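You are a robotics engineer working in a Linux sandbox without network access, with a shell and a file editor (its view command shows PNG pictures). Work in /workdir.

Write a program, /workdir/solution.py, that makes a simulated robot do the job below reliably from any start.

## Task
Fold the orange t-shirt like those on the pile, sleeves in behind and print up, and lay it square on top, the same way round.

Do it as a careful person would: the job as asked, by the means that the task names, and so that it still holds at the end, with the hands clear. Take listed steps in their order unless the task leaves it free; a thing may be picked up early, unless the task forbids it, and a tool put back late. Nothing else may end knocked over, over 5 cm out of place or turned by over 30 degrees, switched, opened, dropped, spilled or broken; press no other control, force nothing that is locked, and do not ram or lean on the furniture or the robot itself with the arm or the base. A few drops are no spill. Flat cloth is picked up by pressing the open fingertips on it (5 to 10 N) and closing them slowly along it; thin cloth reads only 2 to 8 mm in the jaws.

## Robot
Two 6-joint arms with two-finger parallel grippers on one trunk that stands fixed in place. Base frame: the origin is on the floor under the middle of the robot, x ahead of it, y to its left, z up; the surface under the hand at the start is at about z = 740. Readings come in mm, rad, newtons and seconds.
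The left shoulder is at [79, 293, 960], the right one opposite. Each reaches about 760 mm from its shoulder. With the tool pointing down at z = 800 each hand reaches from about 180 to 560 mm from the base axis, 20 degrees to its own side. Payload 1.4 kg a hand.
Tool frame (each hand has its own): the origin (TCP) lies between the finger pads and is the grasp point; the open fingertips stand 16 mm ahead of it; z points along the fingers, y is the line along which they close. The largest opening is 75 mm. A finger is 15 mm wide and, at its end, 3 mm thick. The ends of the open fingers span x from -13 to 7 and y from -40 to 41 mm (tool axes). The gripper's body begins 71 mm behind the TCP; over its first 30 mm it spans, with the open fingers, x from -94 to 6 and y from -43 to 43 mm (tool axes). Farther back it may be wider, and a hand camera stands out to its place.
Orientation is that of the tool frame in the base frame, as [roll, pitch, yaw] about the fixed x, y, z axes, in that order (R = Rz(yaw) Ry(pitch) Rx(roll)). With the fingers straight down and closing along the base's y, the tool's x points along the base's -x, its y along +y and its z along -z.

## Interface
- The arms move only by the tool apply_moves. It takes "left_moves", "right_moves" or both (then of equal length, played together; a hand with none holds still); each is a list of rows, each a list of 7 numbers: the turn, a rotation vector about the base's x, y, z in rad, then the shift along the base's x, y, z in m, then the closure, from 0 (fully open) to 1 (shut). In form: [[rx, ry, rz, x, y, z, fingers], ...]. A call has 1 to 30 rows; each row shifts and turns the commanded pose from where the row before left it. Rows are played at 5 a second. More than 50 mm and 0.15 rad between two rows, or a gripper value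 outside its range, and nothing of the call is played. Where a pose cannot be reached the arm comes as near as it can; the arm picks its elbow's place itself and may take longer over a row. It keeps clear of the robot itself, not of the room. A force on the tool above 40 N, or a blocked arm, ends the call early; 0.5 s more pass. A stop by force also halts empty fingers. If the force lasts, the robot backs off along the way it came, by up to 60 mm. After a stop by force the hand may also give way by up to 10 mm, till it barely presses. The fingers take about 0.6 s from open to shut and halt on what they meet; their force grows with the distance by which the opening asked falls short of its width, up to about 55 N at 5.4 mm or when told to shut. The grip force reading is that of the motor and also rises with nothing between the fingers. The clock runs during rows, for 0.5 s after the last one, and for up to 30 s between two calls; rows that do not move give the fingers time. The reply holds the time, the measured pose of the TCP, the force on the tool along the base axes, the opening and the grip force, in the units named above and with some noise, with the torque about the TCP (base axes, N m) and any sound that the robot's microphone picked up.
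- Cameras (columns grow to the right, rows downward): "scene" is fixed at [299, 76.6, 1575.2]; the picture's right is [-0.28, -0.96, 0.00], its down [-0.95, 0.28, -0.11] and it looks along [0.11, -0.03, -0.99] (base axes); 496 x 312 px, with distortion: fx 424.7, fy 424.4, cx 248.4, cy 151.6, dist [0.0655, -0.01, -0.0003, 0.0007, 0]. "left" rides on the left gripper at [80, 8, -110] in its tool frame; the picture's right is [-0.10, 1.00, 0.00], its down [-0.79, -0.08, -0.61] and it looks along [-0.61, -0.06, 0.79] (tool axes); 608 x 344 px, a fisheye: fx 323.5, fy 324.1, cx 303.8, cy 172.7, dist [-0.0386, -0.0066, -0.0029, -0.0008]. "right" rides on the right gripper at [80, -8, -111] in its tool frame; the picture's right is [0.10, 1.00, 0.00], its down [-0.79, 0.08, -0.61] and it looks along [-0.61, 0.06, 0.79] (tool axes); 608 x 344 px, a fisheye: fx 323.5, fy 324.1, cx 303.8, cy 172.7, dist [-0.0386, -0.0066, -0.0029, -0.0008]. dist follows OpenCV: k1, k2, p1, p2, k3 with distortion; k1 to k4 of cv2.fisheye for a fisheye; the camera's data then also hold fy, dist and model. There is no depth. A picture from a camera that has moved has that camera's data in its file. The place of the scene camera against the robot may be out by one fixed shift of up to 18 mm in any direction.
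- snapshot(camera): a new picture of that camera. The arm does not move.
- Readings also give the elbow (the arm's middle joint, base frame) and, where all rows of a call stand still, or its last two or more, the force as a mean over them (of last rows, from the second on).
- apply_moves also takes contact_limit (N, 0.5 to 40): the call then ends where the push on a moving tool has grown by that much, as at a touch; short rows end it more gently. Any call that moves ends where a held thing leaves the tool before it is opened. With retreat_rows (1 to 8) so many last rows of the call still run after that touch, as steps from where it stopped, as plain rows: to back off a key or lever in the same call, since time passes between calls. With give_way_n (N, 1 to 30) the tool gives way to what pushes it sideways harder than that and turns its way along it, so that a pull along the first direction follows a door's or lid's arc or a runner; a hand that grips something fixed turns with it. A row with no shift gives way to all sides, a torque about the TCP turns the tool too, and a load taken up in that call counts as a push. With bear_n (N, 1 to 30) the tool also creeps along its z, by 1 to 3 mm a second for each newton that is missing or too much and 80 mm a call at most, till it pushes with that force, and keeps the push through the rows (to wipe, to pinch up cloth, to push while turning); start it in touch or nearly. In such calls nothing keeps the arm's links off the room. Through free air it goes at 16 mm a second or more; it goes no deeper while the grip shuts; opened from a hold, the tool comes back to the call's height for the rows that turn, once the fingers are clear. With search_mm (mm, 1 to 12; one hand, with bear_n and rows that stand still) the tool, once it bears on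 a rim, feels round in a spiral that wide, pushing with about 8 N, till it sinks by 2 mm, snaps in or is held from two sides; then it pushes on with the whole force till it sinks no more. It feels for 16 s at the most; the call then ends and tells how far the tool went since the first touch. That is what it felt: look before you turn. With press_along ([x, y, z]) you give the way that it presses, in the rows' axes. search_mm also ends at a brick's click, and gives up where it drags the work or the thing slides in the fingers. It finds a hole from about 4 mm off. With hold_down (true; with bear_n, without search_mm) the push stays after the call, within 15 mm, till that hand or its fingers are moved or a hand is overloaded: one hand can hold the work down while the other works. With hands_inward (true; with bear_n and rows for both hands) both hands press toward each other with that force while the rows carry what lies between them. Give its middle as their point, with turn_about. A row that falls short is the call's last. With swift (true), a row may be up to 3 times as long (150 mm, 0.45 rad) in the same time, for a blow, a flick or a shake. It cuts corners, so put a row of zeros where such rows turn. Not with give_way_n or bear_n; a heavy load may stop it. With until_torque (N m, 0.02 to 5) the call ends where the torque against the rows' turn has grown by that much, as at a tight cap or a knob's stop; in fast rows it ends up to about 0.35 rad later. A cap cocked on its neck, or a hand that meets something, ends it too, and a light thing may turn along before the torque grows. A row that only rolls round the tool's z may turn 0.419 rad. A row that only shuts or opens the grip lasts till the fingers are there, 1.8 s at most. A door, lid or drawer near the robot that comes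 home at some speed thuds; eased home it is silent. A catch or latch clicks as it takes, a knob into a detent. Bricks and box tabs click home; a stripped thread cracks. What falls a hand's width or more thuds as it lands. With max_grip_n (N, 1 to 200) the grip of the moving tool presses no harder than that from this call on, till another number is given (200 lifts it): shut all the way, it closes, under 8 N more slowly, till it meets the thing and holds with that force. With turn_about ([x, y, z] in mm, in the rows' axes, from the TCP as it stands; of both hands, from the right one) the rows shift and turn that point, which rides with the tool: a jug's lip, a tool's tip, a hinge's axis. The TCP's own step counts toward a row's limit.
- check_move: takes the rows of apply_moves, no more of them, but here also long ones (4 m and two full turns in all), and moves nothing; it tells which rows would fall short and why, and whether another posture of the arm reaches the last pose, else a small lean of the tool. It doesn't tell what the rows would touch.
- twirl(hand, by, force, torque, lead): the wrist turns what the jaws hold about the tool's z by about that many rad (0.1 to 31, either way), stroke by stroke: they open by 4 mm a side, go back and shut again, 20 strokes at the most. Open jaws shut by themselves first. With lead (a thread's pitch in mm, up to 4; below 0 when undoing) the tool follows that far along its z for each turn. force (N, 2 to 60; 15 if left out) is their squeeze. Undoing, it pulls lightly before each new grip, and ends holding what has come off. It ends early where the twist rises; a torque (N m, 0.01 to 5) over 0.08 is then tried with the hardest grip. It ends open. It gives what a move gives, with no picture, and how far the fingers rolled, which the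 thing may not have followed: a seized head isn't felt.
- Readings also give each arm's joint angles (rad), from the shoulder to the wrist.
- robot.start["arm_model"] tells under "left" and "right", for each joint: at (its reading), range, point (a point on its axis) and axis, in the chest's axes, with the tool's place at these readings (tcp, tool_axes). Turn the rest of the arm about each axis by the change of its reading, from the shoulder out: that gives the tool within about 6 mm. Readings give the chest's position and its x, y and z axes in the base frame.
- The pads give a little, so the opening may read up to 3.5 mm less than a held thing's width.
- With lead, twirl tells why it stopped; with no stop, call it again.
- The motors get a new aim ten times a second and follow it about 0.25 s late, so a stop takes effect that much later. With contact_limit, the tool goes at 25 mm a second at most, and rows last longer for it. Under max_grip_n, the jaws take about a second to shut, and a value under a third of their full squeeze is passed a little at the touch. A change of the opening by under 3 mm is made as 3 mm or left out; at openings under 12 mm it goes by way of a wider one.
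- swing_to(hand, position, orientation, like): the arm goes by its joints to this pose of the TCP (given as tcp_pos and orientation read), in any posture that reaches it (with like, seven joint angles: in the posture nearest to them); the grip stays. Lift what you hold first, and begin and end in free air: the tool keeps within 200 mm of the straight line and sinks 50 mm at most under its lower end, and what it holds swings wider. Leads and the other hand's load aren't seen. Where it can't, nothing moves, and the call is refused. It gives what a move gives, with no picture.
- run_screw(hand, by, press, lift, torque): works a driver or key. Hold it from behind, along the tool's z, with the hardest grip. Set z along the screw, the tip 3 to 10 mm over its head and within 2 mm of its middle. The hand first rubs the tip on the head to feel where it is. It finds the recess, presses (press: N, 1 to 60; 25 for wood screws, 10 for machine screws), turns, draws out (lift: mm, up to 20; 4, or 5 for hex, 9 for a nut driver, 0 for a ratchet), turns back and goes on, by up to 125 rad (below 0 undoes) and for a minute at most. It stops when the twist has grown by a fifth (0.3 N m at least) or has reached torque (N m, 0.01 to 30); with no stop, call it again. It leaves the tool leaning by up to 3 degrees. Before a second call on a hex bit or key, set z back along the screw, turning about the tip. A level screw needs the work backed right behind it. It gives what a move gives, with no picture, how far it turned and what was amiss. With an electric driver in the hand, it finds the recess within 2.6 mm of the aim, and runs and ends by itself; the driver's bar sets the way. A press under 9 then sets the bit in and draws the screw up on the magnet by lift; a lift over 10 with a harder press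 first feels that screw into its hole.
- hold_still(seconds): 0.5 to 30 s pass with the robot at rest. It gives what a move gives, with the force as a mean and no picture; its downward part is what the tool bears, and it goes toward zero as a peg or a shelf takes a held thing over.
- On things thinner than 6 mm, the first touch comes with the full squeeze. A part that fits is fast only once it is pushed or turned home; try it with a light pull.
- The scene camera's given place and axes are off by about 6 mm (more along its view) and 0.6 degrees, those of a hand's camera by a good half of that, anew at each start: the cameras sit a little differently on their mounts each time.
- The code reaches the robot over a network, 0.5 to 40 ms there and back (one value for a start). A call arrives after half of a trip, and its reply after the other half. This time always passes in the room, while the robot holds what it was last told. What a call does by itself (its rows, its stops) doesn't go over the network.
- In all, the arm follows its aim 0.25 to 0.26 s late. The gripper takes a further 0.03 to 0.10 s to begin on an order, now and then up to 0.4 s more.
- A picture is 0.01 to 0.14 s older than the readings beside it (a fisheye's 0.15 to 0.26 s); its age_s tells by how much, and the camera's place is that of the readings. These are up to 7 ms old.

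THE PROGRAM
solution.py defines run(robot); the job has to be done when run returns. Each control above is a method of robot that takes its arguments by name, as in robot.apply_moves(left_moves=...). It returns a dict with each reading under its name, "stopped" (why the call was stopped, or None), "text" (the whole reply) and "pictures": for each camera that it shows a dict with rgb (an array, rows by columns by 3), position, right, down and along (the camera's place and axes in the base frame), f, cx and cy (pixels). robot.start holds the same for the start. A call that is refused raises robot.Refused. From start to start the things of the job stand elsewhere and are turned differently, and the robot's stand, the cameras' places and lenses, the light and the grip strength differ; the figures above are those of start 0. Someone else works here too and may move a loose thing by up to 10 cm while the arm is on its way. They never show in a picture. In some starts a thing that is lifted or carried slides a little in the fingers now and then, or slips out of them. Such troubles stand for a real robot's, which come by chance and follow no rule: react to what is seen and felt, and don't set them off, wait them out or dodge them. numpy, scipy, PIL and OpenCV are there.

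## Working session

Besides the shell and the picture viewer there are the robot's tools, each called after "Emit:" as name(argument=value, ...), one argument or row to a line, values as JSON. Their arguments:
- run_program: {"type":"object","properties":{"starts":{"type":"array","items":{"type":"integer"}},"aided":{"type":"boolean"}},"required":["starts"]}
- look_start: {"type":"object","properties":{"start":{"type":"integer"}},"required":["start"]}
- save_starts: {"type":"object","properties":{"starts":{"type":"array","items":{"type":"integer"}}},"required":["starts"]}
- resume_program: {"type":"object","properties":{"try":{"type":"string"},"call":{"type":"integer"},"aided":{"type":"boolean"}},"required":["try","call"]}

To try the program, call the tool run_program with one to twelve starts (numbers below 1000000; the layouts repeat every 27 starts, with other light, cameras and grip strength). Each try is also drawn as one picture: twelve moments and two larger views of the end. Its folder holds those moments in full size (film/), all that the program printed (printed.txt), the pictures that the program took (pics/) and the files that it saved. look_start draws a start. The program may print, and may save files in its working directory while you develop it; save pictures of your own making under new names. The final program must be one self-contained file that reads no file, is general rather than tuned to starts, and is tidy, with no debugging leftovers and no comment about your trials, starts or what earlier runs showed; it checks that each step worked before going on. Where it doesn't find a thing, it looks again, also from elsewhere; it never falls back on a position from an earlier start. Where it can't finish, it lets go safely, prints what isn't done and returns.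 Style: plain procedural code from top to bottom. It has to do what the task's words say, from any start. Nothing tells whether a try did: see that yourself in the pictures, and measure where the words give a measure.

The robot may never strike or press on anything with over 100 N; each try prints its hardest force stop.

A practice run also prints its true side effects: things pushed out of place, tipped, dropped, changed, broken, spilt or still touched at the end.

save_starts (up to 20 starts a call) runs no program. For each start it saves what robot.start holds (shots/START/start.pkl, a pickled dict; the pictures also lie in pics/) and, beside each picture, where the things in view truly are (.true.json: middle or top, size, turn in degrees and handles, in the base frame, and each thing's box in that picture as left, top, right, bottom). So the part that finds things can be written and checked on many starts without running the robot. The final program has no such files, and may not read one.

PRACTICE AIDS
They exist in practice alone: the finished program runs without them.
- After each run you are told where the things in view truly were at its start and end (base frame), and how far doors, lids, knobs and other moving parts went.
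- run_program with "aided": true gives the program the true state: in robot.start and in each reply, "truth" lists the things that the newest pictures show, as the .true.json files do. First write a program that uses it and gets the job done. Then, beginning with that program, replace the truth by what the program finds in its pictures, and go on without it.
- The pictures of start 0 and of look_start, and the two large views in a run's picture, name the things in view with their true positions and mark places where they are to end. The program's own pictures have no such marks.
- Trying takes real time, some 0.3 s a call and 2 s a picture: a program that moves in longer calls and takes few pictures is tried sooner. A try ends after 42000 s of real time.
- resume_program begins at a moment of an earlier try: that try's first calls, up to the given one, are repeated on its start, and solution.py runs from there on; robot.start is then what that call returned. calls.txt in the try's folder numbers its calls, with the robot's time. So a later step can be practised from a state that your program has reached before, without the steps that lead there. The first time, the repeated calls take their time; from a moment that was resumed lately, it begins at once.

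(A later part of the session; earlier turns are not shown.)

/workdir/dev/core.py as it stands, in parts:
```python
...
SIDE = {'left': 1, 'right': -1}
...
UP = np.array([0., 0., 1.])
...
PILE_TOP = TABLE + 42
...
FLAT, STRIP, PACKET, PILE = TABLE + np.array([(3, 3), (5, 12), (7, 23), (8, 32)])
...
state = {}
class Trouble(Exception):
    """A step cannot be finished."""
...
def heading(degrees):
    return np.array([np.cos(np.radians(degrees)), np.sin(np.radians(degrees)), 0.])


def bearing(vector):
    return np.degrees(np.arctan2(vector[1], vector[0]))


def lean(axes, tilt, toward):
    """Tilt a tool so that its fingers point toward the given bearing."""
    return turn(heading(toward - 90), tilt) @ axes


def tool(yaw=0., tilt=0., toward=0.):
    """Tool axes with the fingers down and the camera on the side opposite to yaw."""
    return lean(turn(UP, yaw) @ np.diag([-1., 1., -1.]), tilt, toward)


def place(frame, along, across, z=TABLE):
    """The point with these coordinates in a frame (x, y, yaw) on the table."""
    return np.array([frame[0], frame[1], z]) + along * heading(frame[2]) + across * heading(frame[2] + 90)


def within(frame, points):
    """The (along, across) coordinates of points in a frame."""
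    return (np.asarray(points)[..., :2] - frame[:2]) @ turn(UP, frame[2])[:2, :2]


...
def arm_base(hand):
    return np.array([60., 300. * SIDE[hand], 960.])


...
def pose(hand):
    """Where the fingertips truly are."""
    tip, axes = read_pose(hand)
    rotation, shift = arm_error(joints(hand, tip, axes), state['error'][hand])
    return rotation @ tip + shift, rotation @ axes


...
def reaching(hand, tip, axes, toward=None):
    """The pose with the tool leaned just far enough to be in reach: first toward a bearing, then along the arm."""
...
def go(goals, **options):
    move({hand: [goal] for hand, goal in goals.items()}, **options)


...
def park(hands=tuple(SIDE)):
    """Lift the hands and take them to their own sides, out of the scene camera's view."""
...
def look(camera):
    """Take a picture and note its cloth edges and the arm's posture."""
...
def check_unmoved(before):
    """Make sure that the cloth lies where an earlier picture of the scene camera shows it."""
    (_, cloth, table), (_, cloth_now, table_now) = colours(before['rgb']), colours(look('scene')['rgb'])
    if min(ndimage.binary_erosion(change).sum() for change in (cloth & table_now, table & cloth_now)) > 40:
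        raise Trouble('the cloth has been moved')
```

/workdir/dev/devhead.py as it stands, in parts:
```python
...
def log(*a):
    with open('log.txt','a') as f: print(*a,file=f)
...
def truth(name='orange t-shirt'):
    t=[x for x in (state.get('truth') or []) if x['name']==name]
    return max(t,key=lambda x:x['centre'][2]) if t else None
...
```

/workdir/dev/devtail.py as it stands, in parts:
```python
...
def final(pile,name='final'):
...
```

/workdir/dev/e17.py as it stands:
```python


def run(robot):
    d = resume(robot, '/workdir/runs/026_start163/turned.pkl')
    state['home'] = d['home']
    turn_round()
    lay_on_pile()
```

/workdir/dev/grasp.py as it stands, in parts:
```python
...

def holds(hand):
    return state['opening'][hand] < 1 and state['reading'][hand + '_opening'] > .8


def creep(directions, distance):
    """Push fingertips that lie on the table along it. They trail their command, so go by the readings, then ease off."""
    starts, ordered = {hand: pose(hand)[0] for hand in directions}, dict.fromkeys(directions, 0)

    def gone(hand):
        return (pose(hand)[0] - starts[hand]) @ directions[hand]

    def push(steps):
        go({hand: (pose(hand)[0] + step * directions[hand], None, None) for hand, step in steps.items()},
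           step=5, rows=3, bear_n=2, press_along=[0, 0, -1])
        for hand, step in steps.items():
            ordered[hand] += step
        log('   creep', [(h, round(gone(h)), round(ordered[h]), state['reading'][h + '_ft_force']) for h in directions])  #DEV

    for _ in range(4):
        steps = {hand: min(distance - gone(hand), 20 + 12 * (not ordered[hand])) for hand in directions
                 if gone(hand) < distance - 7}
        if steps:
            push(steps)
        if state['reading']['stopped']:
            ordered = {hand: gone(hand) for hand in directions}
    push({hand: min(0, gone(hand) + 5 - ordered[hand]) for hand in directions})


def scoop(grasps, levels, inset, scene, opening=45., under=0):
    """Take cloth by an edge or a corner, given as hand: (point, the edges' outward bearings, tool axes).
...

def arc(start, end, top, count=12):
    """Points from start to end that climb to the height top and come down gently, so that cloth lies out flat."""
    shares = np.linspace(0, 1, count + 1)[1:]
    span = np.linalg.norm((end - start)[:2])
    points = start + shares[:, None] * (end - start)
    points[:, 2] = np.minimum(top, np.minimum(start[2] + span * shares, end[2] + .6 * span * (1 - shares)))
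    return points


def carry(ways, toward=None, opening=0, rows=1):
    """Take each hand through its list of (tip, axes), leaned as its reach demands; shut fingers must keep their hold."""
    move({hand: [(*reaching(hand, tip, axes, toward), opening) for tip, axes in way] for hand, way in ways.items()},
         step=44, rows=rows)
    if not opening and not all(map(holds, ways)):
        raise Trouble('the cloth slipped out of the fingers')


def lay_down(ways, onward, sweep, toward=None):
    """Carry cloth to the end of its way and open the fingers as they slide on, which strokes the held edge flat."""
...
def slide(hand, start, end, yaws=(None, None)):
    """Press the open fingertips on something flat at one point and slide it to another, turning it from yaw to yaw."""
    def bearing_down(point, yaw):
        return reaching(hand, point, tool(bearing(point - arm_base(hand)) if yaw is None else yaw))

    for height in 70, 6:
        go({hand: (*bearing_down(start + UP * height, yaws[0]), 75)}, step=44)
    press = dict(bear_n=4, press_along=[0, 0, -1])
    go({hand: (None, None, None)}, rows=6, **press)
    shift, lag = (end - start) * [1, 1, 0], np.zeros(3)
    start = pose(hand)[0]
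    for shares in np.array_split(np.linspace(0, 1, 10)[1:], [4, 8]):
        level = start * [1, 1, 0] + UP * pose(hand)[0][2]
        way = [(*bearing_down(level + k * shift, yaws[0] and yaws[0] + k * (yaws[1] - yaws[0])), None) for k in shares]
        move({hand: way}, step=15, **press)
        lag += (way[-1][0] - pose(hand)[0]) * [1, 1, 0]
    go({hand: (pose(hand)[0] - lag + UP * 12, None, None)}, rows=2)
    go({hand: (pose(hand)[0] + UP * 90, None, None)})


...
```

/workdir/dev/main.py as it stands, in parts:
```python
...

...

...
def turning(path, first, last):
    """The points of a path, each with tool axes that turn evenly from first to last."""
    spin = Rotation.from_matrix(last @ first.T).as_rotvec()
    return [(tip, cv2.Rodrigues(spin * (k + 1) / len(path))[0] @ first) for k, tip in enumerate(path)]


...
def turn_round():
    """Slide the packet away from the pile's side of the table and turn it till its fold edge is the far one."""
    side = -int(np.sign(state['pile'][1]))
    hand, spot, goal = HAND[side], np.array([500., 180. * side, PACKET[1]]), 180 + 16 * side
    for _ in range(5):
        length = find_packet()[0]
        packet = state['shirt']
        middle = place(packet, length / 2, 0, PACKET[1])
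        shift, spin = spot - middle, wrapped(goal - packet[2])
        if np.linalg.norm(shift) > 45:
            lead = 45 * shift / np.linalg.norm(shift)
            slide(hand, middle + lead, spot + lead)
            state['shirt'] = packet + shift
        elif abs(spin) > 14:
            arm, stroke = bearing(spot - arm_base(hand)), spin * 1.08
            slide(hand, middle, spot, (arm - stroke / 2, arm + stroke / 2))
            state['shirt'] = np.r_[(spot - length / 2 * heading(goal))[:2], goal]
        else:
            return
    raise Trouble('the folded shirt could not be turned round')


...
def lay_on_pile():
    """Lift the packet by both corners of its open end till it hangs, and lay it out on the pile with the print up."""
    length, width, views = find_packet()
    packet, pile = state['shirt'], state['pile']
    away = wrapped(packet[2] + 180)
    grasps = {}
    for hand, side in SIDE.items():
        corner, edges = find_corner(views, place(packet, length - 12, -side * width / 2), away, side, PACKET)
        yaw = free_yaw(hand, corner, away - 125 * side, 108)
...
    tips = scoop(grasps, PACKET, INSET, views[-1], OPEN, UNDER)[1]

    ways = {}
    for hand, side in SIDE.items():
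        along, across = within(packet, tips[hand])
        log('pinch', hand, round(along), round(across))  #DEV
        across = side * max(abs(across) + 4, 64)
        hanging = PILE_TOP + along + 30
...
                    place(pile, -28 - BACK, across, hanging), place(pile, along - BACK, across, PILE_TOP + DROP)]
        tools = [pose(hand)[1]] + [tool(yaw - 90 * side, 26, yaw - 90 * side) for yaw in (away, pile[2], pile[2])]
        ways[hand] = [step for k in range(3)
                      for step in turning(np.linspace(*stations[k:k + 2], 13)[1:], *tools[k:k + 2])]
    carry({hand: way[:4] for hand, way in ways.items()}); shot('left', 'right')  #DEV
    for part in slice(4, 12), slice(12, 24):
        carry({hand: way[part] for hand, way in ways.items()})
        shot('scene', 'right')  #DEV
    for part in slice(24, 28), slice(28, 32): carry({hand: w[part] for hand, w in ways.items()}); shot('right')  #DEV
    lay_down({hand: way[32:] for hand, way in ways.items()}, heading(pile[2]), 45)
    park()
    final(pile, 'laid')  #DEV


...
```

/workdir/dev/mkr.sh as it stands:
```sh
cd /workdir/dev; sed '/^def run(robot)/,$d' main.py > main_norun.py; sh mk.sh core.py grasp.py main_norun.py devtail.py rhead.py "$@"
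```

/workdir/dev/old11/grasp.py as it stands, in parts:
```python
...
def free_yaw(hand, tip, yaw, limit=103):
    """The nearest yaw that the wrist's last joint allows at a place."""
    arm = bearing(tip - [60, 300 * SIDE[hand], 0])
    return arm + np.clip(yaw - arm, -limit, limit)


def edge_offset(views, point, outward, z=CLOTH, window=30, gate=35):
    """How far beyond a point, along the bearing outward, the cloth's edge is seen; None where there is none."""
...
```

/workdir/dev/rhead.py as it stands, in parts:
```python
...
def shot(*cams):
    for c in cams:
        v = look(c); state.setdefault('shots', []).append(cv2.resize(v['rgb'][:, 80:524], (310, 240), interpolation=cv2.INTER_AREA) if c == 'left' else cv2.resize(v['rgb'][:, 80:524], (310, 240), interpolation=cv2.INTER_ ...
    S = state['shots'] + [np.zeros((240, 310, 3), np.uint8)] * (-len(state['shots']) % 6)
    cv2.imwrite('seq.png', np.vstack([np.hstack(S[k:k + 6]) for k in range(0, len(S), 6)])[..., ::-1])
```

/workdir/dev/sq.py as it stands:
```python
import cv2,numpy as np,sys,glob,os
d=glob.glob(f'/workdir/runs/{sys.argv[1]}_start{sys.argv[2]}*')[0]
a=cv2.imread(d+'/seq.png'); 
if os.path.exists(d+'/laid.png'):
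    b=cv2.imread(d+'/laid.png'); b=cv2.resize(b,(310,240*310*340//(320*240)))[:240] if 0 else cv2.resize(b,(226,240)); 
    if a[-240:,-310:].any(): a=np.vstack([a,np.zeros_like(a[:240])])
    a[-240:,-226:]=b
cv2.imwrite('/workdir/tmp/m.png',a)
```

```bash
cd /workdir/runs; sed -n '/KEEP turned call 183/,$p' 031_start163/log.txt | cut -c1-400; python3 /workdir/dev/sq.py 031 163
```

```text
KEEP turned call 183
 c184 scoop t=224/177 |l [379 245 856] e=[-1  1  2] re=0 tilt=49 op=45.5 |r [409  50 851] e=[ 3 -7 -2] re=1 tilt=48 op=43.9
 c185 scoop t=225/179 |l [380 244 820] e=[0 0 2] re=0 tilt=49 op=45.5 |r [411  62 825] e=[4 6 6] re=1 tilt=49 op=43.9
 c186 scoop t=226/180 |l [379 243 801] e=[-1 -1 -1] re=0 tilt=48 op=45.5 |r [406  57 801] e=[ 0  1 -1] re=0 tilt=48 op=43.9
   offset left -10.540414307111241
   offset left 5.517851100642422
   offset left -2.7749383858782988
   offset left 0.3259620197262211
   offset right -18.011426306984713
   offset right -15.163856885059918
   offset right 9.579551746744134
   offset right -2.8141325858841557
 c190 scoop t=227/186 |l [390 254 769] e=[-3  2 -4] re=1 tilt=47 op=45.5 |r [409  71 770] e=[-3 -5 -3] re=1 tilt=48 op=43.9
 c191 scoop t=228/201 |l [390 254 764] e=[ 1  0 -5] re=1 tilt=48 op=45.2 |r [410  73 765] e=[ 1  2 -5] re=1 tilt=48 op=43.7
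 c194 push t=230/225 |l [402 247 763] e=[-17   8  -1] re=3 tilt=46 op=45.5 |r [431  97 766] e=[-2  2  1] re=0 tilt=49 op=43.7
   creep [('left', 13, 32, [-12.2, 3.0, 7.3]), ('right', 32, 32, [-4.3, -2.8, 3.0])]
 c195 push t=232/252 |l [442 231 765] e=[23 -8  2] re=4 tilt=49 op=42.4
   creep [('left', 57, 51, [-1.9, 1.3, 3.0]), ('right', 32, 32, [-3.4, -3.2, 3.6])]
 c196 push t=234/283 |l [447 230 765] e=[ 6 -1  0] re=2 tilt=51 op=41.9 |r [432  98 766] e=[1 1 0] re=0 tilt=49 op=43.7
   creep [('left', 62, 51, [-1.7, 0.0, -0.1]), ('right', 33, 32, [-5.2, -3.7, 5.6])]
 c199 scoop t=236/346 |l [459 224 754] e=[  0   0 -11] re=0 tilt=51 op=8.3 |r [443 110 756] e=[ 2  3 -9] re=0 tilt=49 op=6.8
   force [[-2.4, 2.8, 7.8], [-5.2, -3.7, 4.5]]
   held left 74 8.3
   held right 48 6.8
 c202 scoop t=236/410 |l [453 224 765] e=[ -6   1 -15] re=3 tilt=48 op=8.3 |r [442 106 764] e=[ -1  -4 -19] re=2 tilt=48 op=6.8
pinch left 138 -59
pinch right 171 50
 c203 lay_on_pile t=238/436 |l [452 226 832] e=[-7  1 -5] re=1 tilt=36 op=7.8 |r [443 105 844] e=[-1 -1 -5] re=1 tilt=36 op=6.8
 c206 lay_on_pile t=240/486 |l [461 227 956] e=[ 3 -2  6] re=2 tilt=26 op=7.8 |r [448  99 986] e=[2 2 4] re=1 tilt=37 op=6.8
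 c209 lay_on_pile t=243/542 |l [ 232 -115  952] e=[1 2 2] re=1 tilt=27 op=7.5 |r [ 277 -238  992] e=[4 0 9] re=2 tilt=27 op=6.8
 c212 lay_on_pile t=245/572 |l [ 282 -101  911] e=[-1 -2  5] re=1 tilt=26 op=7.5 |r [ 329 -220  925] e=[-7 -4 -2] re=1 tilt=27 op=6.8
 c214 lay_on_pile t=246/604 |l [335 -82 863] e=[-1 -1  0] re=0 tilt=26 op=7.5 |r [ 398 -194  877] e=[0 1 4] re=0 tilt=26 op=6.8
 c216 lay_down t=247/627 |l [362 -72 838] e=[ 0  0 -2] re=0 tilt=26 op=7.5 |r [ 429 -184  845] e=[-1  0  0] re=0 tilt=26 op=6.8
 c217 lay_down t=248/646 |l [387 -63 817] e=[-1  0 -1] re=0 tilt=26 op=7.8 |r [ 461 -174  819] e=[ 0 -1  1] re=0 tilt=26 op=6.8
 c220 lay_down t=250/687 |l [433 -49 818] e=[ 3 -1  0] re=0 tilt=26 op=27.8 |r [ 506 -158  819] e=[2 1 1] re=1 tilt=26 op=27.8
 c221 lay_down t=250/708 |l [427 -46 879] e=[  1   4 -14] re=1 tilt=25 op=27.8 |r [ 496 -160  879] e=[ -2   0 -14] re=2 tilt=26 op=27.8
 c222 park t=255/717 |l [281 438 940] e=[ 1 -2 10] re=1 tilt=1 op=72.8 |r [ 284 -438  937] e=[4 2 7] re=1 tilt=1 op=74.9
 c223 look_at t=257/721 |r [ 259 -177 1013] e=[-2  0  2] re=1 tilt=3 op=74.9
{'name': 'orange t-shirt', 'centre': [366.0, -142.0, 794.0], 'corners': [[248.0, -88.0, 802.0], [318.0, -264.0, 791.0], [506.0, -179.0, 794.0], [440.0, -11.0, 783.0]], 'top_z': 822.0, 'own_corners': [[440.0, -55.0, 790.0], [495.0, -170.0, 789.0], [349.0, -115.0, 787.0], [376.0, -170.0, 791.0]], 'lies_open': 0.3, 'neck': [455.0, -108.0, 796.0]}
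PILE now in seen frame [-2.  7.] -1.1 771.0
RESULT corners [[-10, 79], [2, -110], [207, -87], [196, 93]] own [[183, 51], [200, -75], [78, 22], [86, -38]] neck [181.  -4.] top 822.0
 c226 look_at t=261/728 |r [341 -62 959] e=[-3 -5  1] re=1 tilt=1 op=74.9
```

View /workdir/tmp/m.png

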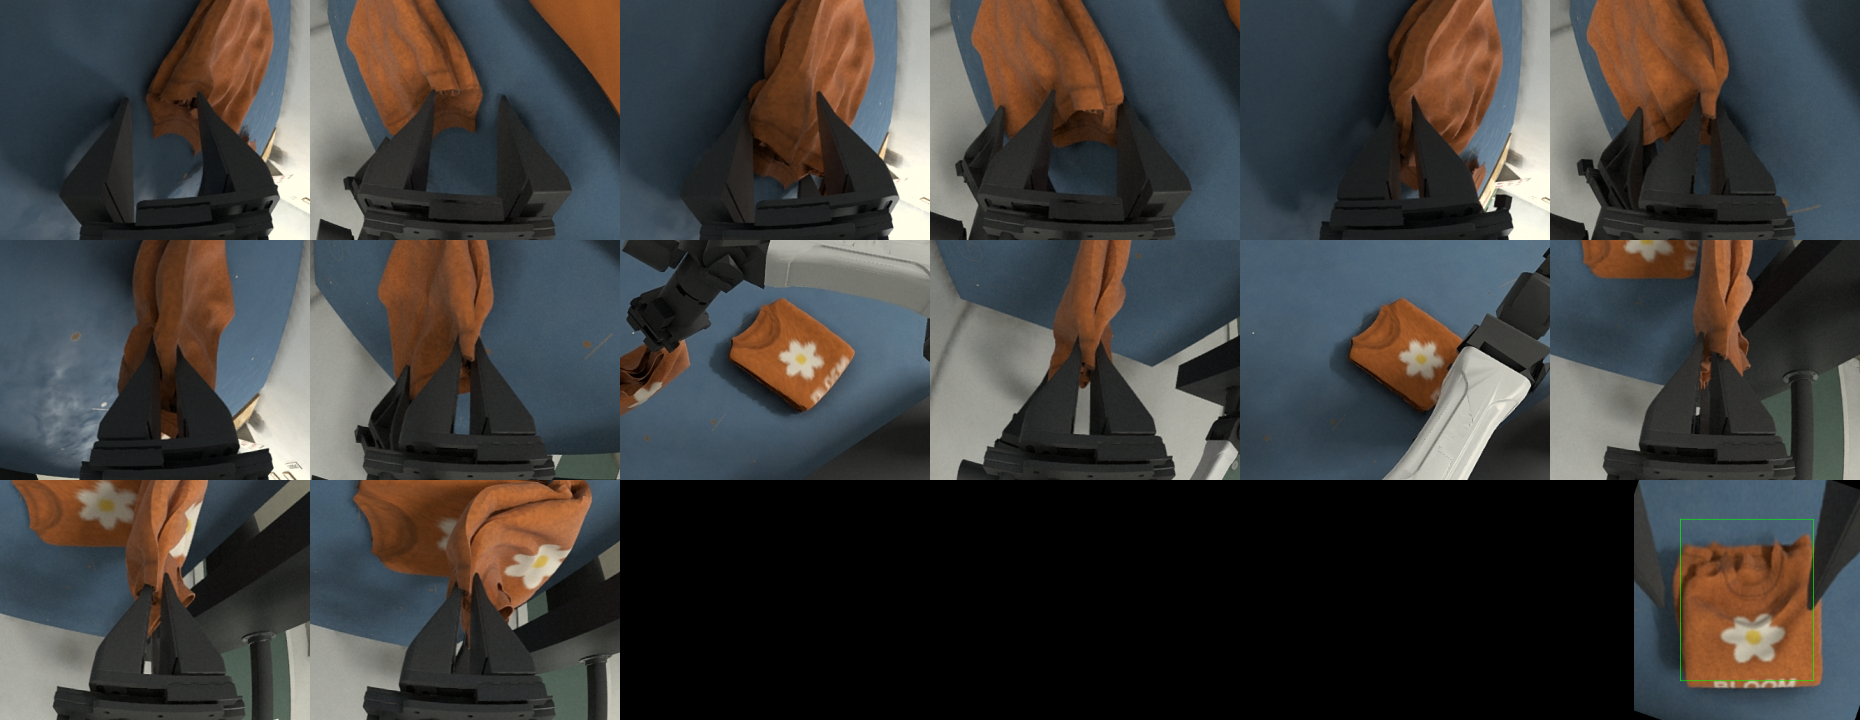

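```bash
cd /workdir/dev; for d in old11 old13 old14 old20 old25; do echo "=== $d: $(ls $d | tr '\n' ' ')"; grep -A1 -h '^def ' $d/main.py | grep -v '^--' | grep -E '^def |"""' | cut -c1-170 | tr '\n' ' ' | sed 's/def /\n/g'; echo; done; for k in 1 2 3 4 5 6 7 8 9 10 11 12 13 14 15 16; do echo "e$k: $(wc -l < e$k.py) $(grep -h -o "runs/[0-9]*_start[0-9]*/[a-z]*" e$k.py | head -1) $(grep -h '^def ' e$k.py | sed 's/def //;s/(.*//' | tr '\n' ' ')"; done; ls ../runs | awk -F_ '{print $1}' | uniq -c | tr '\n' ' '; ls /workdir /workdir/*.md 2>/dev/null
```

```text
=== old11: core.py devhead.py e9.py grasp.py offl.py pile.py 

=== old13: core.py devtail.py grasp.py main.py 

survey():     """Find the open shirt and, from its outline in several views, the errors of the arms and cameras.""" 
find_pile(hand):     """The frame of the pile's top shirt, with its origin in the middle of the fold edge.""" 
sticking_out(view, shirt, side):     """The (along, across) of the edge points on one side of the shirt that lie well beyond its fold line.""" 
fold_side(side):     """Turn one side of the shirt, with its sleeve, in over the back.""" 
fold_half():     """Take the hem by both corners, draw the shirt within reach and lay the hem up to the collar.""" 
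trail(path, direction):     """The directions that a towed packet takes along the hand's path, as a trailer does.""" 
towing(hand, path, directions, slant):     """The hand's poses as it draws the packet by its fold edge, leaning outward as it does at the arm's full reach.""" 
roll_over(hand, start, packet, length, slant):     """Draw the packet back to make room, then lead its fold edge low over its collar, which turns the print up.""" 
way_round(hand, start, direction, pile):     """The hand's path and the packet's directions round the pile's collar end, and then straight along its top. 
take_to_pile():     """Take the packet by its fold edge, turn it over, and tow it onto the pile from the collar end.""" 
run(robot): 
=== old14: core.py devtail.py grasp.py main.py 

survey():     """Find the open shirt and, from its outline in several views, the errors of the arms and cameras.""" 
find_pile(hand):     """The frame of the pile's top shirt, with its origin in the middle of the fold edge.""" 
sticking_out(view, shirt, side):     """The (along, across) of the edge points on one side of the shirt that lie well beyond its fold line.""" 
fold_side(side):     """Turn one side of the shirt, with its sleeve, in over the back.""" 
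fold_half():     """Take the hem by both corners, draw the shirt within reach and lay the hem up to the collar.""" 
trail(path, direction):     """The directions that a towed packet takes along the hand's path, as a trailer does.""" 
towing(hand, path, directions, slant):     """The hand's poses as it draws the packet by its fold edge in these directions.""" 
roll_over(hand, start, packet, length, slant):     """Draw the packet back to make room, then lead its fold edge low over its collar, which turns the print up.""" 
way_round(hand, start, direction, pile):     """The hand's path and the packet's directions round the pile's collar end, and then straight along its top. 
find_packet(pile):     """The folded shirt's frame and length, whether its print is up, and the scene camera's view of it.""" 
take_to_pile():     """Take the packet by its fold edge, turn its print up, and tow it onto the pile from the collar end.""" 
check_pile():     """Make sure that the shirt on top shows its print in the middle and keeps to the pile's edges.""" 
run(robot): 
=== old20: core.py devtail.py grasp.py main.py rhead.py 

survey():     """Find the open shirt and, from its outline in several views, the errors of the arms and cameras.""" 
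find_pile():     """Find the pile's top shirt; its frame has the origin in the middle of the fold edge.""" 
sticking_out(view, shirt, side):     """The (along, across) of the edge points on one side of the shirt that lie well beyond its fold line.""" 
fold_side(side):     """Turn one side of the shirt, with its sleeve, in over the back.""" 
fold_half():     """Take the hem by both corners, draw the shirt within reach and lay the hem up to the collar.""" 
find_packet():     """Measure the folded shirt. Gives its length, whether its print is up, and the scene camera's view.""" 
turn_over():     """Lift the packet by its fold edge with both hands till it hangs, and lay it out again with the print up.""" 
way_round(hand, start, direction, pile):     """The hand's path and the packet's directions round the pile's collar end, and then straight along its top. 
towing(hand, path, directions, pile):     """The hand's poses along its path: low over the table, high over the pile's edge, and down again onto the pile.""" 
take_to_pile():     """Take the packet by the middle of its fold edge and tow it onto the pile from the collar end.""" 
check_pile():     """Make sure that the shirt on top shows its print in the middle and keeps to the pile's edges.""" 
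run(robot): 
=== old25: core.py devtail.py grasp.py main.py 

survey():     """Find the open shirt and, from its outline in several views, the errors of the arms and cameras.""" 
find_pile():     """Find the pile's top shirt; its frame has the origin in the middle of the fold edge.""" 
sticking_out(view, shirt, side):     """The (along, across) of the edge points on one side of the shirt that lie well beyond its fold line.""" 
find_shirt():     """Look for the shirt near its last place, whichever of its sides are folded in. Gives the scene camera's view.""" 
turn_in(side, along, across, line, scene, rise=65, onward=0):     """Take the shirt's side edge at a place and lay it over the back, folding about a line along the shirt.""" 
fold_side(side):     """Turn one side of the shirt in over the back: first its corner of the hem, then its sleeve.""" 
fold_half():     """Take the hem by both corners, draw the shirt within reach and lay the hem up to the collar.""" 
find_packet():     """Measure the folded shirt. Gives its length and the scene camera's view of it.""" 
turn_round():     """Slide the packet away from the pile's side of the table and turn it till its fold edge is the far one.""" 
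push_pile(goal, tolerance):     """Push the pile sideways along a gentle curve till its middle and yaw are those of the goal.""" 
fetch_pile():     """Push the pile in along an arc till it lies beside the packet, where both hands reach over it.""" 
lay_on_pile():     """Lift the packet by its fold edge with both hands till it hangs, and lay it out on the pile with the print up.""" 
return_pile():     """Push the pile back to where it stood.""" 
check_pile():     """Make sure that the shirt on top shows its print in the middle and keeps to the pile's edges.""" 
run(robot): 
e1: 19  run 
e2: 21  chk run 
e3: 27  rows_for run 
e4: 56  fold_side run 
e5: 29  rows_for keep run 
e6: 42  edge_at fold1 overview run 
e7: 121  look_at fold_sleeve side_line end_line strip_views fold_half packet_views carry run 
e8: 175  fold_sleeve side_at both_views box measure corner_tool fold_half packet_views trail watch stage flip roll_round final run 
e9: 156  fold_sleeve side_at both_views box measure corner_tool fold_half packet_views trail watch round_path roll_round final run 
e10: 14  run 
e11: 24 runs/018_start108/half run 
e12: 8 runs/018_start108/half run 
e13: 62 runs/018_start108/half corner_way corner_tow run 
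e14: 54  pieces seen push run 
e15: 36 runs/018_start108/half slide run 
e16: 8 runs/018_start108/half run 
      1 002       1 003       3 004       6 005       6 006      10 007      10 008      12 009      12 010      12 011      12 012      12 013      12 014      12 015       1 016       1 017      12 018       1 019       1 020       1 021       1 022       1 023       1 024      12 025      12 026       1 027       1 028       1 029       1 030       1 031 /workdir:
__pycache__
dev
pics
runs
shots
solution.py
start0
tmpgrep: old11/main.py: No such file or directory
```

```bash
cd /workdir/dev
python3 - <<'E'
m=open('main.py').read()
m=m.replace("INSET, LEAN, OPEN, BACK, DROP, UNDER = 48, 48, 44, 8, 36, 32","DEPTH, LEAN, OPEN, BACK, DROP = 8, 56, 38, 4, 28")
m=m.replace("""    tips = scoop(grasps, PACKET, INSET, views[-1], OPEN, UNDER)[1]
""","""    depth = np.clip(DEPTH + 2.8 * (length - 211), 15, 42)      # the longer the packet, the farther back its hem
    log('depth', depth)  #DEV
    tips = scoop(grasps, PACKET, depth + OPEN * np.cos(np.radians(LEAN)), views[-1], OPEN, depth + 12)[1]
""")
m=m.replace("np.array([500., 180. * side, PACKET[1]])","np.array([525., 165. * side, PACKET[1]])")
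m=m.replace("if np.linalg.norm(shift) > 45:","if np.linalg.norm(shift) > 32:")
old=m[m.index("        hanging = PILE_TOP + along + 30"):m.index("    park()\n    final(pile, 'laid')")]
new='''        hanging = PILE_TOP + along + 25
        stations = [tips[hand] + UP * 26, place(packet, along, -across, hanging),
                    place(pile, -40, across, hanging), place(pile, along - BACK - 35, across, PILE_TOP + DROP + 6)]
        tools = [pose(hand)[1]] + [tool(yaw - 90 * side, 26, yaw - 90 * side) for yaw in (away, pile[2], pile[2])]
        ways[hand] = [step for k in range(3)
                      for step in turning(np.linspace(*stations[k:k + 2], 13)[1:], *tools[k:k + 2])]
        ways[hand] += [(place(pile, along - BACK - short, across, PILE_TOP + DROP), tools[-1]) for short in (24, 12, 0)]
    carry({hand: way[:4] for hand, way in ways.items()}); shot('left', 'right')  #DEV
    for part in slice(4, 12), slice(12, 24):
        carry({hand: way[part] for hand, way in ways.items()})
    shot('right')  #DEV
    for part in slice(24, 30), slice(30, 36), slice(36, 39): carry({hand: w[part] for hand, w in ways.items()}); shot('right'); log(truth())  #DEV
    lay_down({hand: way[-1:] * 3 for hand, way in ways.items()}, heading(pile[2]), 45)
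'''
m=m.replace(old,new)
open('main.py','w').write(m)
E
sh mkr.sh e17.py; rm -f /workdir/tmp/m.png
```

```text
(no output)
```

Emit:
resume_program(
  try="026_start163",
  call=160,
  aided=true,
)

```text
start 163: the program ran to its end; ended at 263 s after 66 calls; force stops 0; side effects: stall pile was pushed out of place; picture: runs/032_start163/film.png
truly, at the start (base frame, mm): orange t-shirt middle [456.0, -15.0, 742.0], its own corners (two of the hem, then the upper outer ends) [[227.0, -185.0, 742.0], [222.0, 148.0, 742.0], [567.0, 239.0, 743.0], [574.0, -266.0, 743.0]], the middle of its top edge [659.0, -12.0, 742.0], 100% lying open; folded orange t-shirt middle [452.0, -388.0, 771.0], turned -83.0 degrees; folded orange t-shirt middle [464.0, -379.0, 750.0], turned -86.0 degrees
truly, at the end (base frame, mm): orange t-shirt middle [375.0, -137.0, 794.0], its own corners (two of the hem, then the upper outer ends) [[447.0, -40.0, 788.0], [501.0, -174.0, 789.0], [370.0, -103.0, 786.0], [369.0, -160.0, 791.0]], the middle of its top edge [464.0, -98.0, 787.0], 29% lying open; folded orange t-shirt middle [391.0, -125.0, 771.0], turned -72.0 degrees; folded orange t-shirt middle [401.0, -121.0, 750.0], turned -74.0 degrees
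```

```bash
cd /workdir/runs; sed -n '/KEEP turned call 178/,$p' 032_start163/log.txt | cut -c1-400; python3 /workdir/dev/sq.py 032 163
```

```text
KEEP turned call 178
 c179 look_at t=216/178 |l [476  48 964] e=[1 5 4] re=1 tilt=9 op=74.9
 c182 park t=219/187 |l [282 436 926] e=[ 2 -4 -4] re=1 tilt=0 op=74.9
{'name': 'orange t-shirt', 'centre': [530.0, 160.0, 751.0], 'corners': [[417.0, 243.0, 749.0], [434.0, 55.0, 745.0], [637.0, 77.0, 744.0], [606.0, 260.0, 764.0]], 'top_z': 780.0, 'own_corners': [[425.0, 215.0, 758.0], [447.0, 77.0, 764.0], [488.0, 199.0, 750.0], [511.0, 130.0, 755.0]], 'lies_open': 0.3, 'neck': [414.0, 145.0, 742.0]}
MEASURE [630.8 167.2 187.1] 215 198
KEEP turned call 183
depth 18.670129692356454
 c184 scoop t=225/199 |l [399 234 852] e=[-6  1 -1] re=0 tilt=56 op=36.9 |r [430  37 851] e=[ 2 -5 -3] re=1 tilt=56 op=36.9
 c185 scoop t=226/201 |l [407 233 822] e=[1 0 3] re=0 tilt=57 op=36.9 |r [430  44 820] e=[2 2 2] re=0 tilt=56 op=36.9
 c186 scoop t=227/202 |l [407 233 803] e=[2 0 1] re=1 tilt=57 op=36.9 |r [432  45 805] e=[4 3 3] re=1 tilt=57 op=36.9
   offset left -9.314855904496131
   offset left 5.385653208920548
   offset left -2.7687078729823504
   offset left 1.3998680287515686
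   offset right None
   offset right -22.644221162793098
   offset right -7.489373333754854
   offset right 2.2416960511283084
 c190 scoop t=228/206 |l [415 243 769] e=[-2  1 -3] re=1 tilt=56 op=36.9 |r [431  59 771] e=[-2 -4 -1] re=1 tilt=56 op=36.9
 c191 scoop t=230/219 |l [416 243 763] e=[ 2  0 -6] re=1 tilt=57 op=36.9 |r [431  60 764] e=[ 1  2 -7] re=1 tilt=57 op=36.9
 c194 push t=232/250 |l [438 233 763] e=[-5  5  0] re=1 tilt=57 op=36.7 |r [453  83 764] e=[-1  2  0] re=0 tilt=57 op=36.9
   creep [('left', 24, 31, [-15.7, 3.3, 10.1]), ('right', 31, 31, [-1.9, -3.9, 4.0])]
 c195 push t=233/269 |l [443 232 763] e=[ 6 -2  0] re=0 tilt=57 op=36.9 |r [454  84 764] e=[1 1 0] re=0 tilt=57 op=36.9
   creep [('left', 29, 29, [-3.1, 1.7, 3.1]), ('right', 33, 31, [-4.9, -2.4, 5.9])]
 c198 scoop t=234/297 |l [457 224 753] e=[  5  -3 -10] re=1 tilt=58 op=8.1 |r [461  92 756] e=[ 0  2 -9] re=0 tilt=58 op=8.3
   force [[0.0, 1.5, 6.8], [-3.7, -2.2, 3.0]]
   held left 42 8.1
   held right 39 8.3
 c201 scoop t=235/311 |l [453 224 765] e=[ -4   0 -14] re=3 tilt=56 op=8.1 |r [459  88 764] e=[ -1  -4 -17] re=2 tilt=56 op=8.3
pinch left 165 -78
pinch right 178 53
 c202 lay_on_pile t=236/331 |l [450 227 840] e=[-6  1 -4] re=1 tilt=42 op=7.8 |r [459  88 843] e=[-3 -1 -6] re=1 tilt=41 op=8.3
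 c205 lay_on_pile t=239/369 |l [460 227 978] e=[ 4 -2  5] re=2 tilt=25 op=7.8 |r [464  84 989] e=[2 2 4] re=1 tilt=38 op=8.3
 c206 lay_on_pile t=242/415 |l [221 -98 973] e=[0 3 1] re=1 tilt=27 op=7.8 |r [ 273 -238  993] e=[4 2 8] re=1 tilt=26 op=8.1
 c208 lay_on_pile t=244/449 |l [299 -79 900] e=[-1 -5  5] re=1 tilt=26 op=7.8 |r [ 348 -214  902] e=[-5 -3  1] re=1 tilt=27 op=8.1
{'name': 'orange t-shirt', 'centre': [297.0, -161.0, 816.0], 'corners': [[226.0, -86.0, 758.0], [283.0, -267.0, 756.0], [355.0, -247.0, 873.0], [300.0, -56.0, 872.0]], 'top_z': 925.0, 'own_corners': [[307.0, -96.0, 900.0], [346.0, -217.0, 906.0], [311.0, -121.0, 809.0], [309.0, -178.0, 800.0]], 'lies_open': 0.14, 'neck': [287.0, -167.0, 895.0]}
 c210 lay_on_pile t=246/487 |l [373 -45 814] e=[-6  2 -2] re=1 tilt=25 op=7.8 |r [ 435 -181  817] e=[-3  0  1] re=1 tilt=26 op=8.3
{'name': 'orange t-shirt', 'centre': [333.0, -145.0, 792.0], 'corners': [[230.0, -82.0, 773.0], [282.0, -265.0, 773.0], [440.0, -212.0, 812.0], [365.0, -21.0, 801.0]], 'top_z': 843.0, 'own_corners': [[380.0, -61.0, 815.0], [433.0, -186.0, 821.0], [329.0, -112.0, 786.0], [328.0, -169.0, 791.0]], 'lies_open': 0.25, 'neck': [407.0, -113.0, 815.0]}
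 c212 lay_on_pile t=247/514 |l [416 -39 812] e=[ 5 -3  2] re=1 tilt=27 op=8.1 |r [ 475 -170  812] e=[4 0 2] re=1 tilt=26 op=8.3
{'name': 'orange t-shirt', 'centre': [374.0, -137.0, 796.0], 'corners': [[268.0, -68.0, 787.0], [320.0, -260.0, 797.0], [480.0, -205.0, 798.0], [409.0, -15.0, 799.0]], 'top_z': 841.0, 'own_corners': [[423.0, -54.0, 814.0], [473.0, -175.0, 816.0], [370.0, -103.0, 786.0], [369.0, -160.0, 791.0]], 'lies_open': 0.27, 'neck': [451.0, -105.0, 806.0]}
 c214 lay_down t=248/533 |l [416 -38 811] e=[ 4 -2  1] re=1 tilt=27 op=7.8 |r [ 474 -170  811] e=[3 0 1] re=1 tilt=26 op=8.3
 c215 lay_down t=249/550 |l [414 -36 809] e=[ 2 -1 -1] re=0 tilt=26 op=7.8 |r [ 472 -169  811] e=[1 1 1] re=0 tilt=26 op=8.1
 c218 lay_down t=250/572 |l [451 -18 808] e=[-3  3 -2] re=1 tilt=25 op=28.1 |r [ 512 -155  808] e=[-2 -1 -2] re=0 tilt=26 op=28.1
 c219 lay_down t=252/582 |l [448 -19 872] e=[ -2   3 -13] re=1 tilt=25 op=28.1 |r [ 505 -157  871] e=[ -4  -1 -14] re=2 tilt=26 op=28.1
 c220 park t=256/588 |l [283 438 937] e=[ 3 -2  7] re=1 tilt=1 op=74.9 |r [ 284 -437  938] e=[4 3 8] re=2 tilt=1 op=74.9
 c221 look_at t=258/591 |r [ 257 -177 1012] e=[-3 -1  0] re=1 tilt=3 op=74.9
{'name': 'orange t-shirt', 'centre': [375.0, -137.0, 794.0], 'corners': [[268.0, -68.0, 787.0], [320.0, -260.0, 796.0], [508.0, -188.0, 800.0], [442.0, -10.0, 798.0]], 'top_z': 819.0, 'own_corners': [[447.0, -40.0, 788.0], [501.0, -174.0, 789.0], [370.0, -103.0, 786.0], [369.0, -160.0, 791.0]], 'lies_open': 0.29, 'neck': [464.0, -98.0, 787.0]}
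PILE now in seen frame [-2.  7.] -1.1 771.0
RESULT corners [[15, 92], [5, -106], [206, -96], [199, 94]] own [[194, 64], [204, -81], [101, 27], [83, -26]] neck [192.   3.] top 819.0
 c224 look_at t=262/597 |r [343 -62 961] e=[-1 -5  3] re=1 tilt=1 op=74.9
```

View /workdir/tmp/m.png

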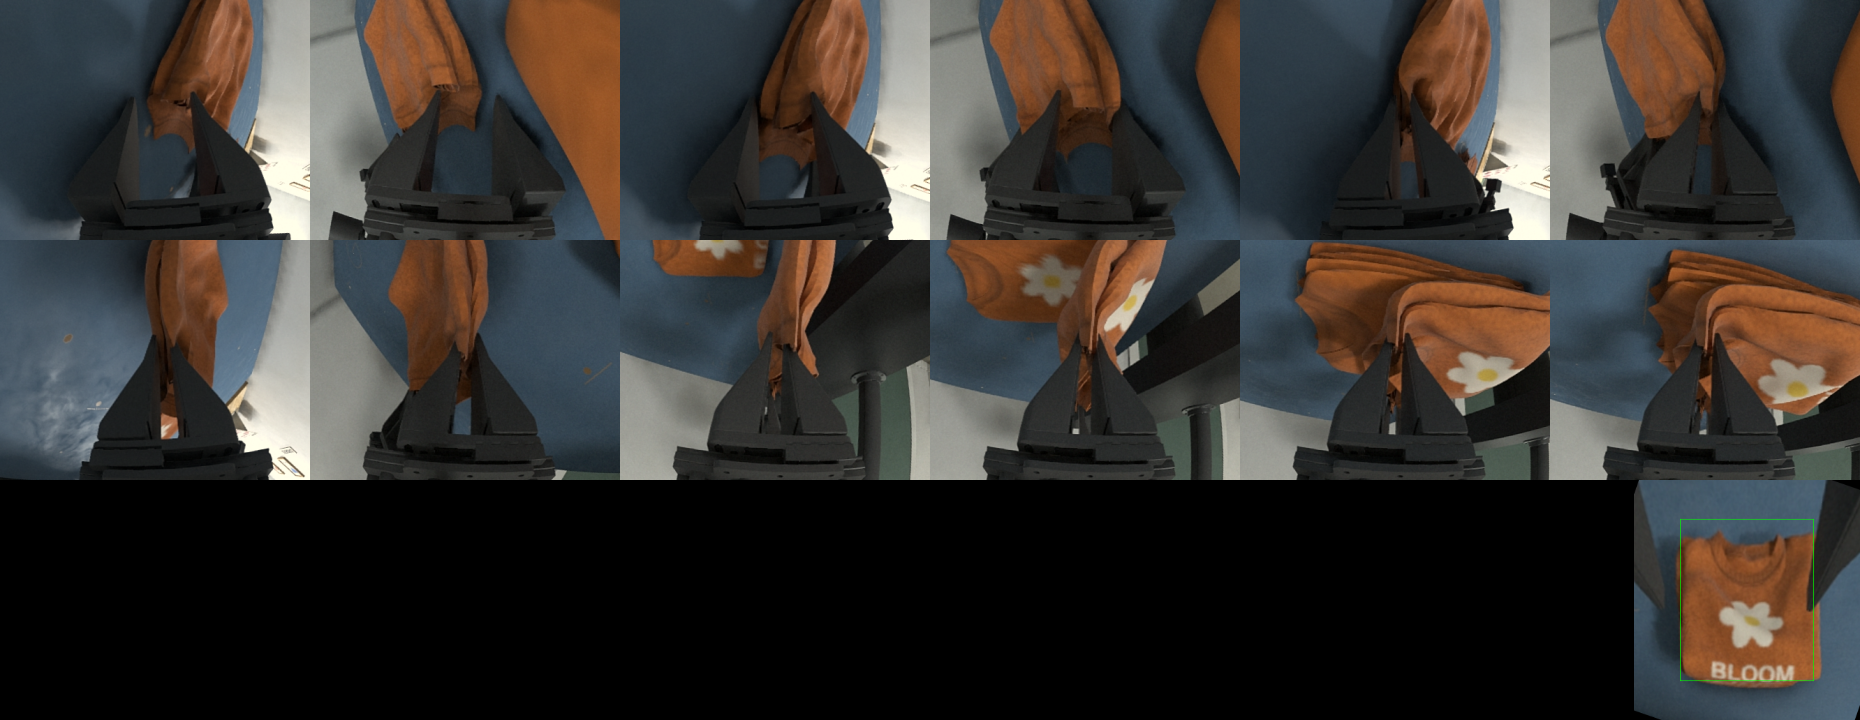

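```bash
cat > /workdir/dev/big.py <<'E'
import cv2,numpy as np,glob,sys
d=glob.glob(f'/workdir/runs/{sys.argv[1]}_start{sys.argv[2]}*')[0]
a=cv2.imread(d+'/laid.png'); a=cv2.resize(a,None,fx=2,fy=2,interpolation=cv2.INTER_CUBIC)
f=sorted(glob.glob(d+'/pics/*.png'))
b=cv2.imread(f[-1]); b=cv2.resize(b,(1202,680),interpolation=cv2.INTER_CUBIC)
cv2.imwrite('/workdir/tmp/m.png',np.hstack([a,b]))
E
python3 /workdir/dev/big.py 032 163
```

```text
(no output)
```

View /workdir/tmp/m.png

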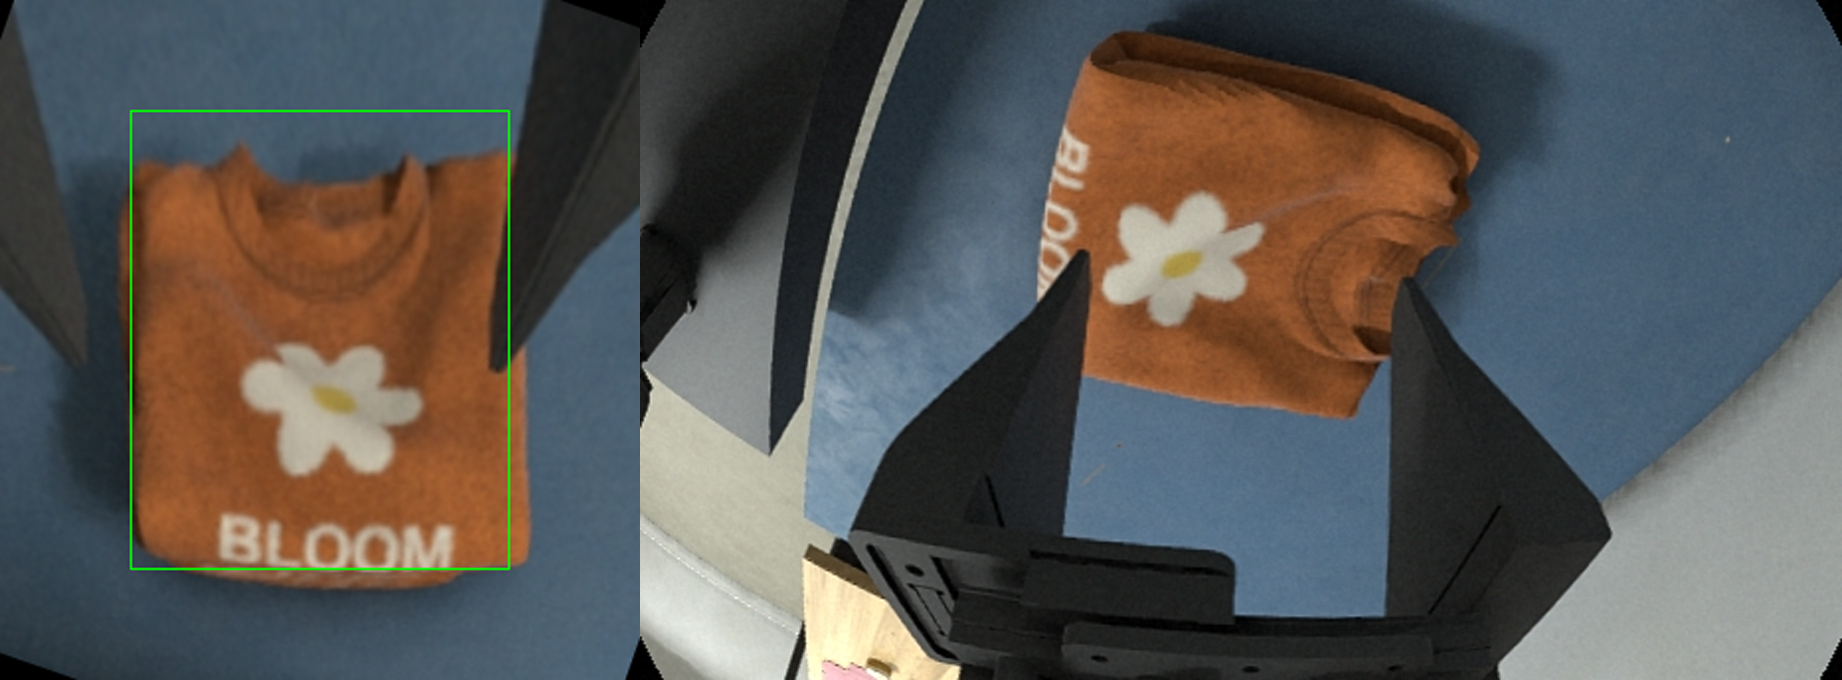

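```bash
cd /workdir/dev
python3 - <<'E'
s=open('grasp.py').read()
a=s.index('def creep('); b=s.index('def arc(')
new='''def sighted(hand, point, edges, levels):
    """A point moved onto the cloth's edges, given by their outward bearings, as the hand's camera now sees them."""
    view = look(hand)
    for edge in edges * 2:
        log('   offset', hand, edge_offset([view], point, edge, levels))  #DEV
        point = point + heading(edge) * (edge_offset([view], point, edge, levels) or 0)
    return point


def scoop(grasps, levels, inset, scene, opening=45.):
    """Take cloth by an edge or a corner, given as hand: (point, the edges' outward bearings, tool axes).

    The inner finger pins the cloth while the outer one slides in from the bare table and stands the edge up.
    Gives the points on the edge as they were last seen, and where the fingertips closed."""
    points = {hand: point for hand, (point, _, _) in grasps.items()}
    hands, outward, tools = list(grasps), {}, {}
    for hand, (point, edges, axes) in grasps.items():
        outward[hand] = heading(bearing(axes[:, 1])) * np.sign(axes[:, 1] @ heading(np.mean(edges)))
        along_edge = np.cross(UP, outward[hand])
        along_edge *= np.sign(along_edge @ (point - arm_base(hand)))
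        for tip in (point - outward[hand] * inset, point + outward[hand] * (opening / 2 - inset) + UP * 20):
            axes = reaching(hand, tip, axes, bearing(along_edge))[1]
        tools[hand] = axes

    def above(height):
        return {hand: (points[hand] + outward[hand] * (opening / 2 - inset) + UP * height, tools[hand], opening)
                for hand in hands}

    thickness = (levels[1] - levels[0]) / 2
    go({hand: (*reaching(hand, tip, axes), opening) for hand, (tip, axes, _) in above(85 + thickness).items()}, step=44)
    for repeat in range(3):
        go(above(50 + thickness))
        go(above(34 + thickness))
        if not repeat:
            check_unmoved(scene)
        points.update({hand: sighted(hand, points[hand], grasps[hand][1], levels) for hand in hands})
        go(above(12))
        go({hand: (None, None, None) for hand in hands}, rows=5, **pressing(6))
        go({hand: (pose(hand)[0] - outward[hand] * (opening / 2 - 1), None, 0) for hand in hands}, rows=5, **pressing(6))
        for hand in hands: log('   held', hand, round((points[hand] - pose(hand)[0]) @ outward[hand]), state['reading'][hand + '_opening'])  #DEV
        hands = [hand for hand in hands if not holds(hand)]
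        if not hands:
            tips = {hand: pose(hand)[0] for hand in grasps}
            go({hand: (tip + UP * 26, None, 0) for hand, tip in tips.items()})
            return points, tips
        go({hand: (pose(hand)[0] + UP * 40, None, 20) for hand in hands})
        inset += 4
    raise Trouble('the cloth could not be picked up')


def creep(direction, distance):
    """Push both hands' fingertips along the table. They trail their command, so go by the readings, then ease off."""
    starts, ordered = {hand: pose(hand)[0] for hand in SIDE}, dict.fromkeys(SIDE, 0)

    def gone(hand):
        return (pose(hand)[0] - starts[hand]) @ direction

    def push(steps):
        go({hand: (pose(hand)[0] + step * direction, None, None) for hand, step in steps.items()},
           step=5, rows=3, **pressing(2))
        for hand, step in steps.items():
            ordered[hand] = gone(hand) if state['reading']['stopped'] else ordered[hand] + step
        log('   creep', [(h, round(gone(h)), round(ordered[h]), state['reading'][h + '_ft_force']) for h in SIDE])  #DEV

    push(dict.fromkeys(SIDE, distance))
    for _ in range(3):
        behind = [hand for hand in SIDE if gone(hand) < distance - 10]
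        if behind:
            push(dict.fromkeys(behind, 8))
    push({hand: min(0, gone(hand) + 5 - ordered[hand]) for hand in SIDE})


def clasp(grasps, away, depth, scene, opening=38.):
    """Take all layers of the packet at both near corners, given as hand: (corner, its edges' bearings, tool axes).

    The tools lie low, and their lower fingers slide in along the table like spatulas. Gives where they closed."""
    corners = {hand: corner for hand, (corner, _, _) in grasps.items()}
    lower = {hand: -opening / 2 * axes[:, 1] * np.sign(axes[2, 1]) for hand, (_, _, axes) in grasps.items()}

    def above(height):
        return {hand: (corners[hand] - 12 * heading(away) - ASIDE * heading(edges[1]) + UP * height - lower[hand],
                       axes, opening) for hand, (_, edges, axes) in grasps.items()}

    for height in 100, 64, 48:
        go(above(height), step=44)
    check_unmoved(scene)
    corners.update({hand: sighted(hand, corner, edges, PACKET) for hand, (corner, edges, _) in grasps.items()})
    go(above(16), step=12)
    go({hand: (None, None, None) for hand in SIDE}, rows=5, **pressing(6))
    shot(*SIDE)  #DEV
    creep(heading(away), 12 + depth)
    shot(*SIDE)  #DEV
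    go({hand: (pose(hand)[0] + lower[hand] * [1, 1, 0] + CLOSE * heading(away), None, 0) for hand in SIDE},
       rows=5, **pressing(6))
    shot(*SIDE)  #DEV
    for hand in SIDE: log('   held', hand, within(np.r_[corners[hand][:2], away], pose(hand)[0]).round(), state['reading'][hand + '_opening'])  #DEV
    if not all(map(holds, SIDE)):
        raise Trouble('the cloth could not be picked up')
    return {hand: pose(hand)[0] for hand in SIDE}


'''
s=s[:a]+new+s[b:]
s=s.replace('''def holds(hand):''','''def pressing(force):
    return dict(bear_n=force, press_along=[0, 0, -1])


def holds(hand):''')
s=s.replace("""    press = dict(bear_n=4, press_along=[0, 0, -1])
    go({hand: (None, None, None)}, rows=6, **press)""","""    go({hand: (None, None, None)}, rows=6, **pressing(4))""").replace("step=15, **press)","step=15, **pressing(4))")
open('grasp.py','w').write(s)
m=open('main.py').read()
m=m.replace("DEPTH, LEAN, OPEN, BACK, DROP = 8, 56, 38, 4, 28","DEPTH, LEAN, ASIDE, CLOSE, BACK, DROP, SPREAD_OUT = 8, 56, 15, 16, 2, 28, 3")
m=m.replace("""        yaw = free_yaw(hand, corner, away - 125 * side, 108)
        grasps[hand] = corner, edges, lean(tool(yaw, 6, yaw), LEAN, yaw + 90 * side)
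    depth = np.clip(DEPTH + 2.8 * (length - 211), 15, 42) ""","""        yaw = free_yaw(hand, corner, away - 118 * side, 108)
        grasps[hand] = corner, edges, tool(yaw, LEAN, yaw + 90 * side)
    depth = np.clip(DEPTH + 2.3 * (length - 211), 15, 36) """)
m=m.replace("scoop(grasps, PACKET, depth + OPEN * np.cos(np.radians(LEAN)), views[-1], OPEN, depth + 12)[1]","clasp(grasps, away, depth, views[-1])")
m=m.replace("""        across = side * max(abs(across) + 4, 64)
        hanging = PILE_TOP + along + 25
        stations = [tips[hand] + UP * 26, place(packet, along, -across, hanging),""","""        across = side * (width / 2 - ASIDE + SPREAD_OUT)
        hanging = PILE_TOP + along + 25
        stations = [tips[hand], place(packet, along, -across, hanging),""")
open('main.py','w').write(m)
E
sh mkr.sh e17.py; rm -f /workdir/tmp/m.png
```

```text
(no output)
```

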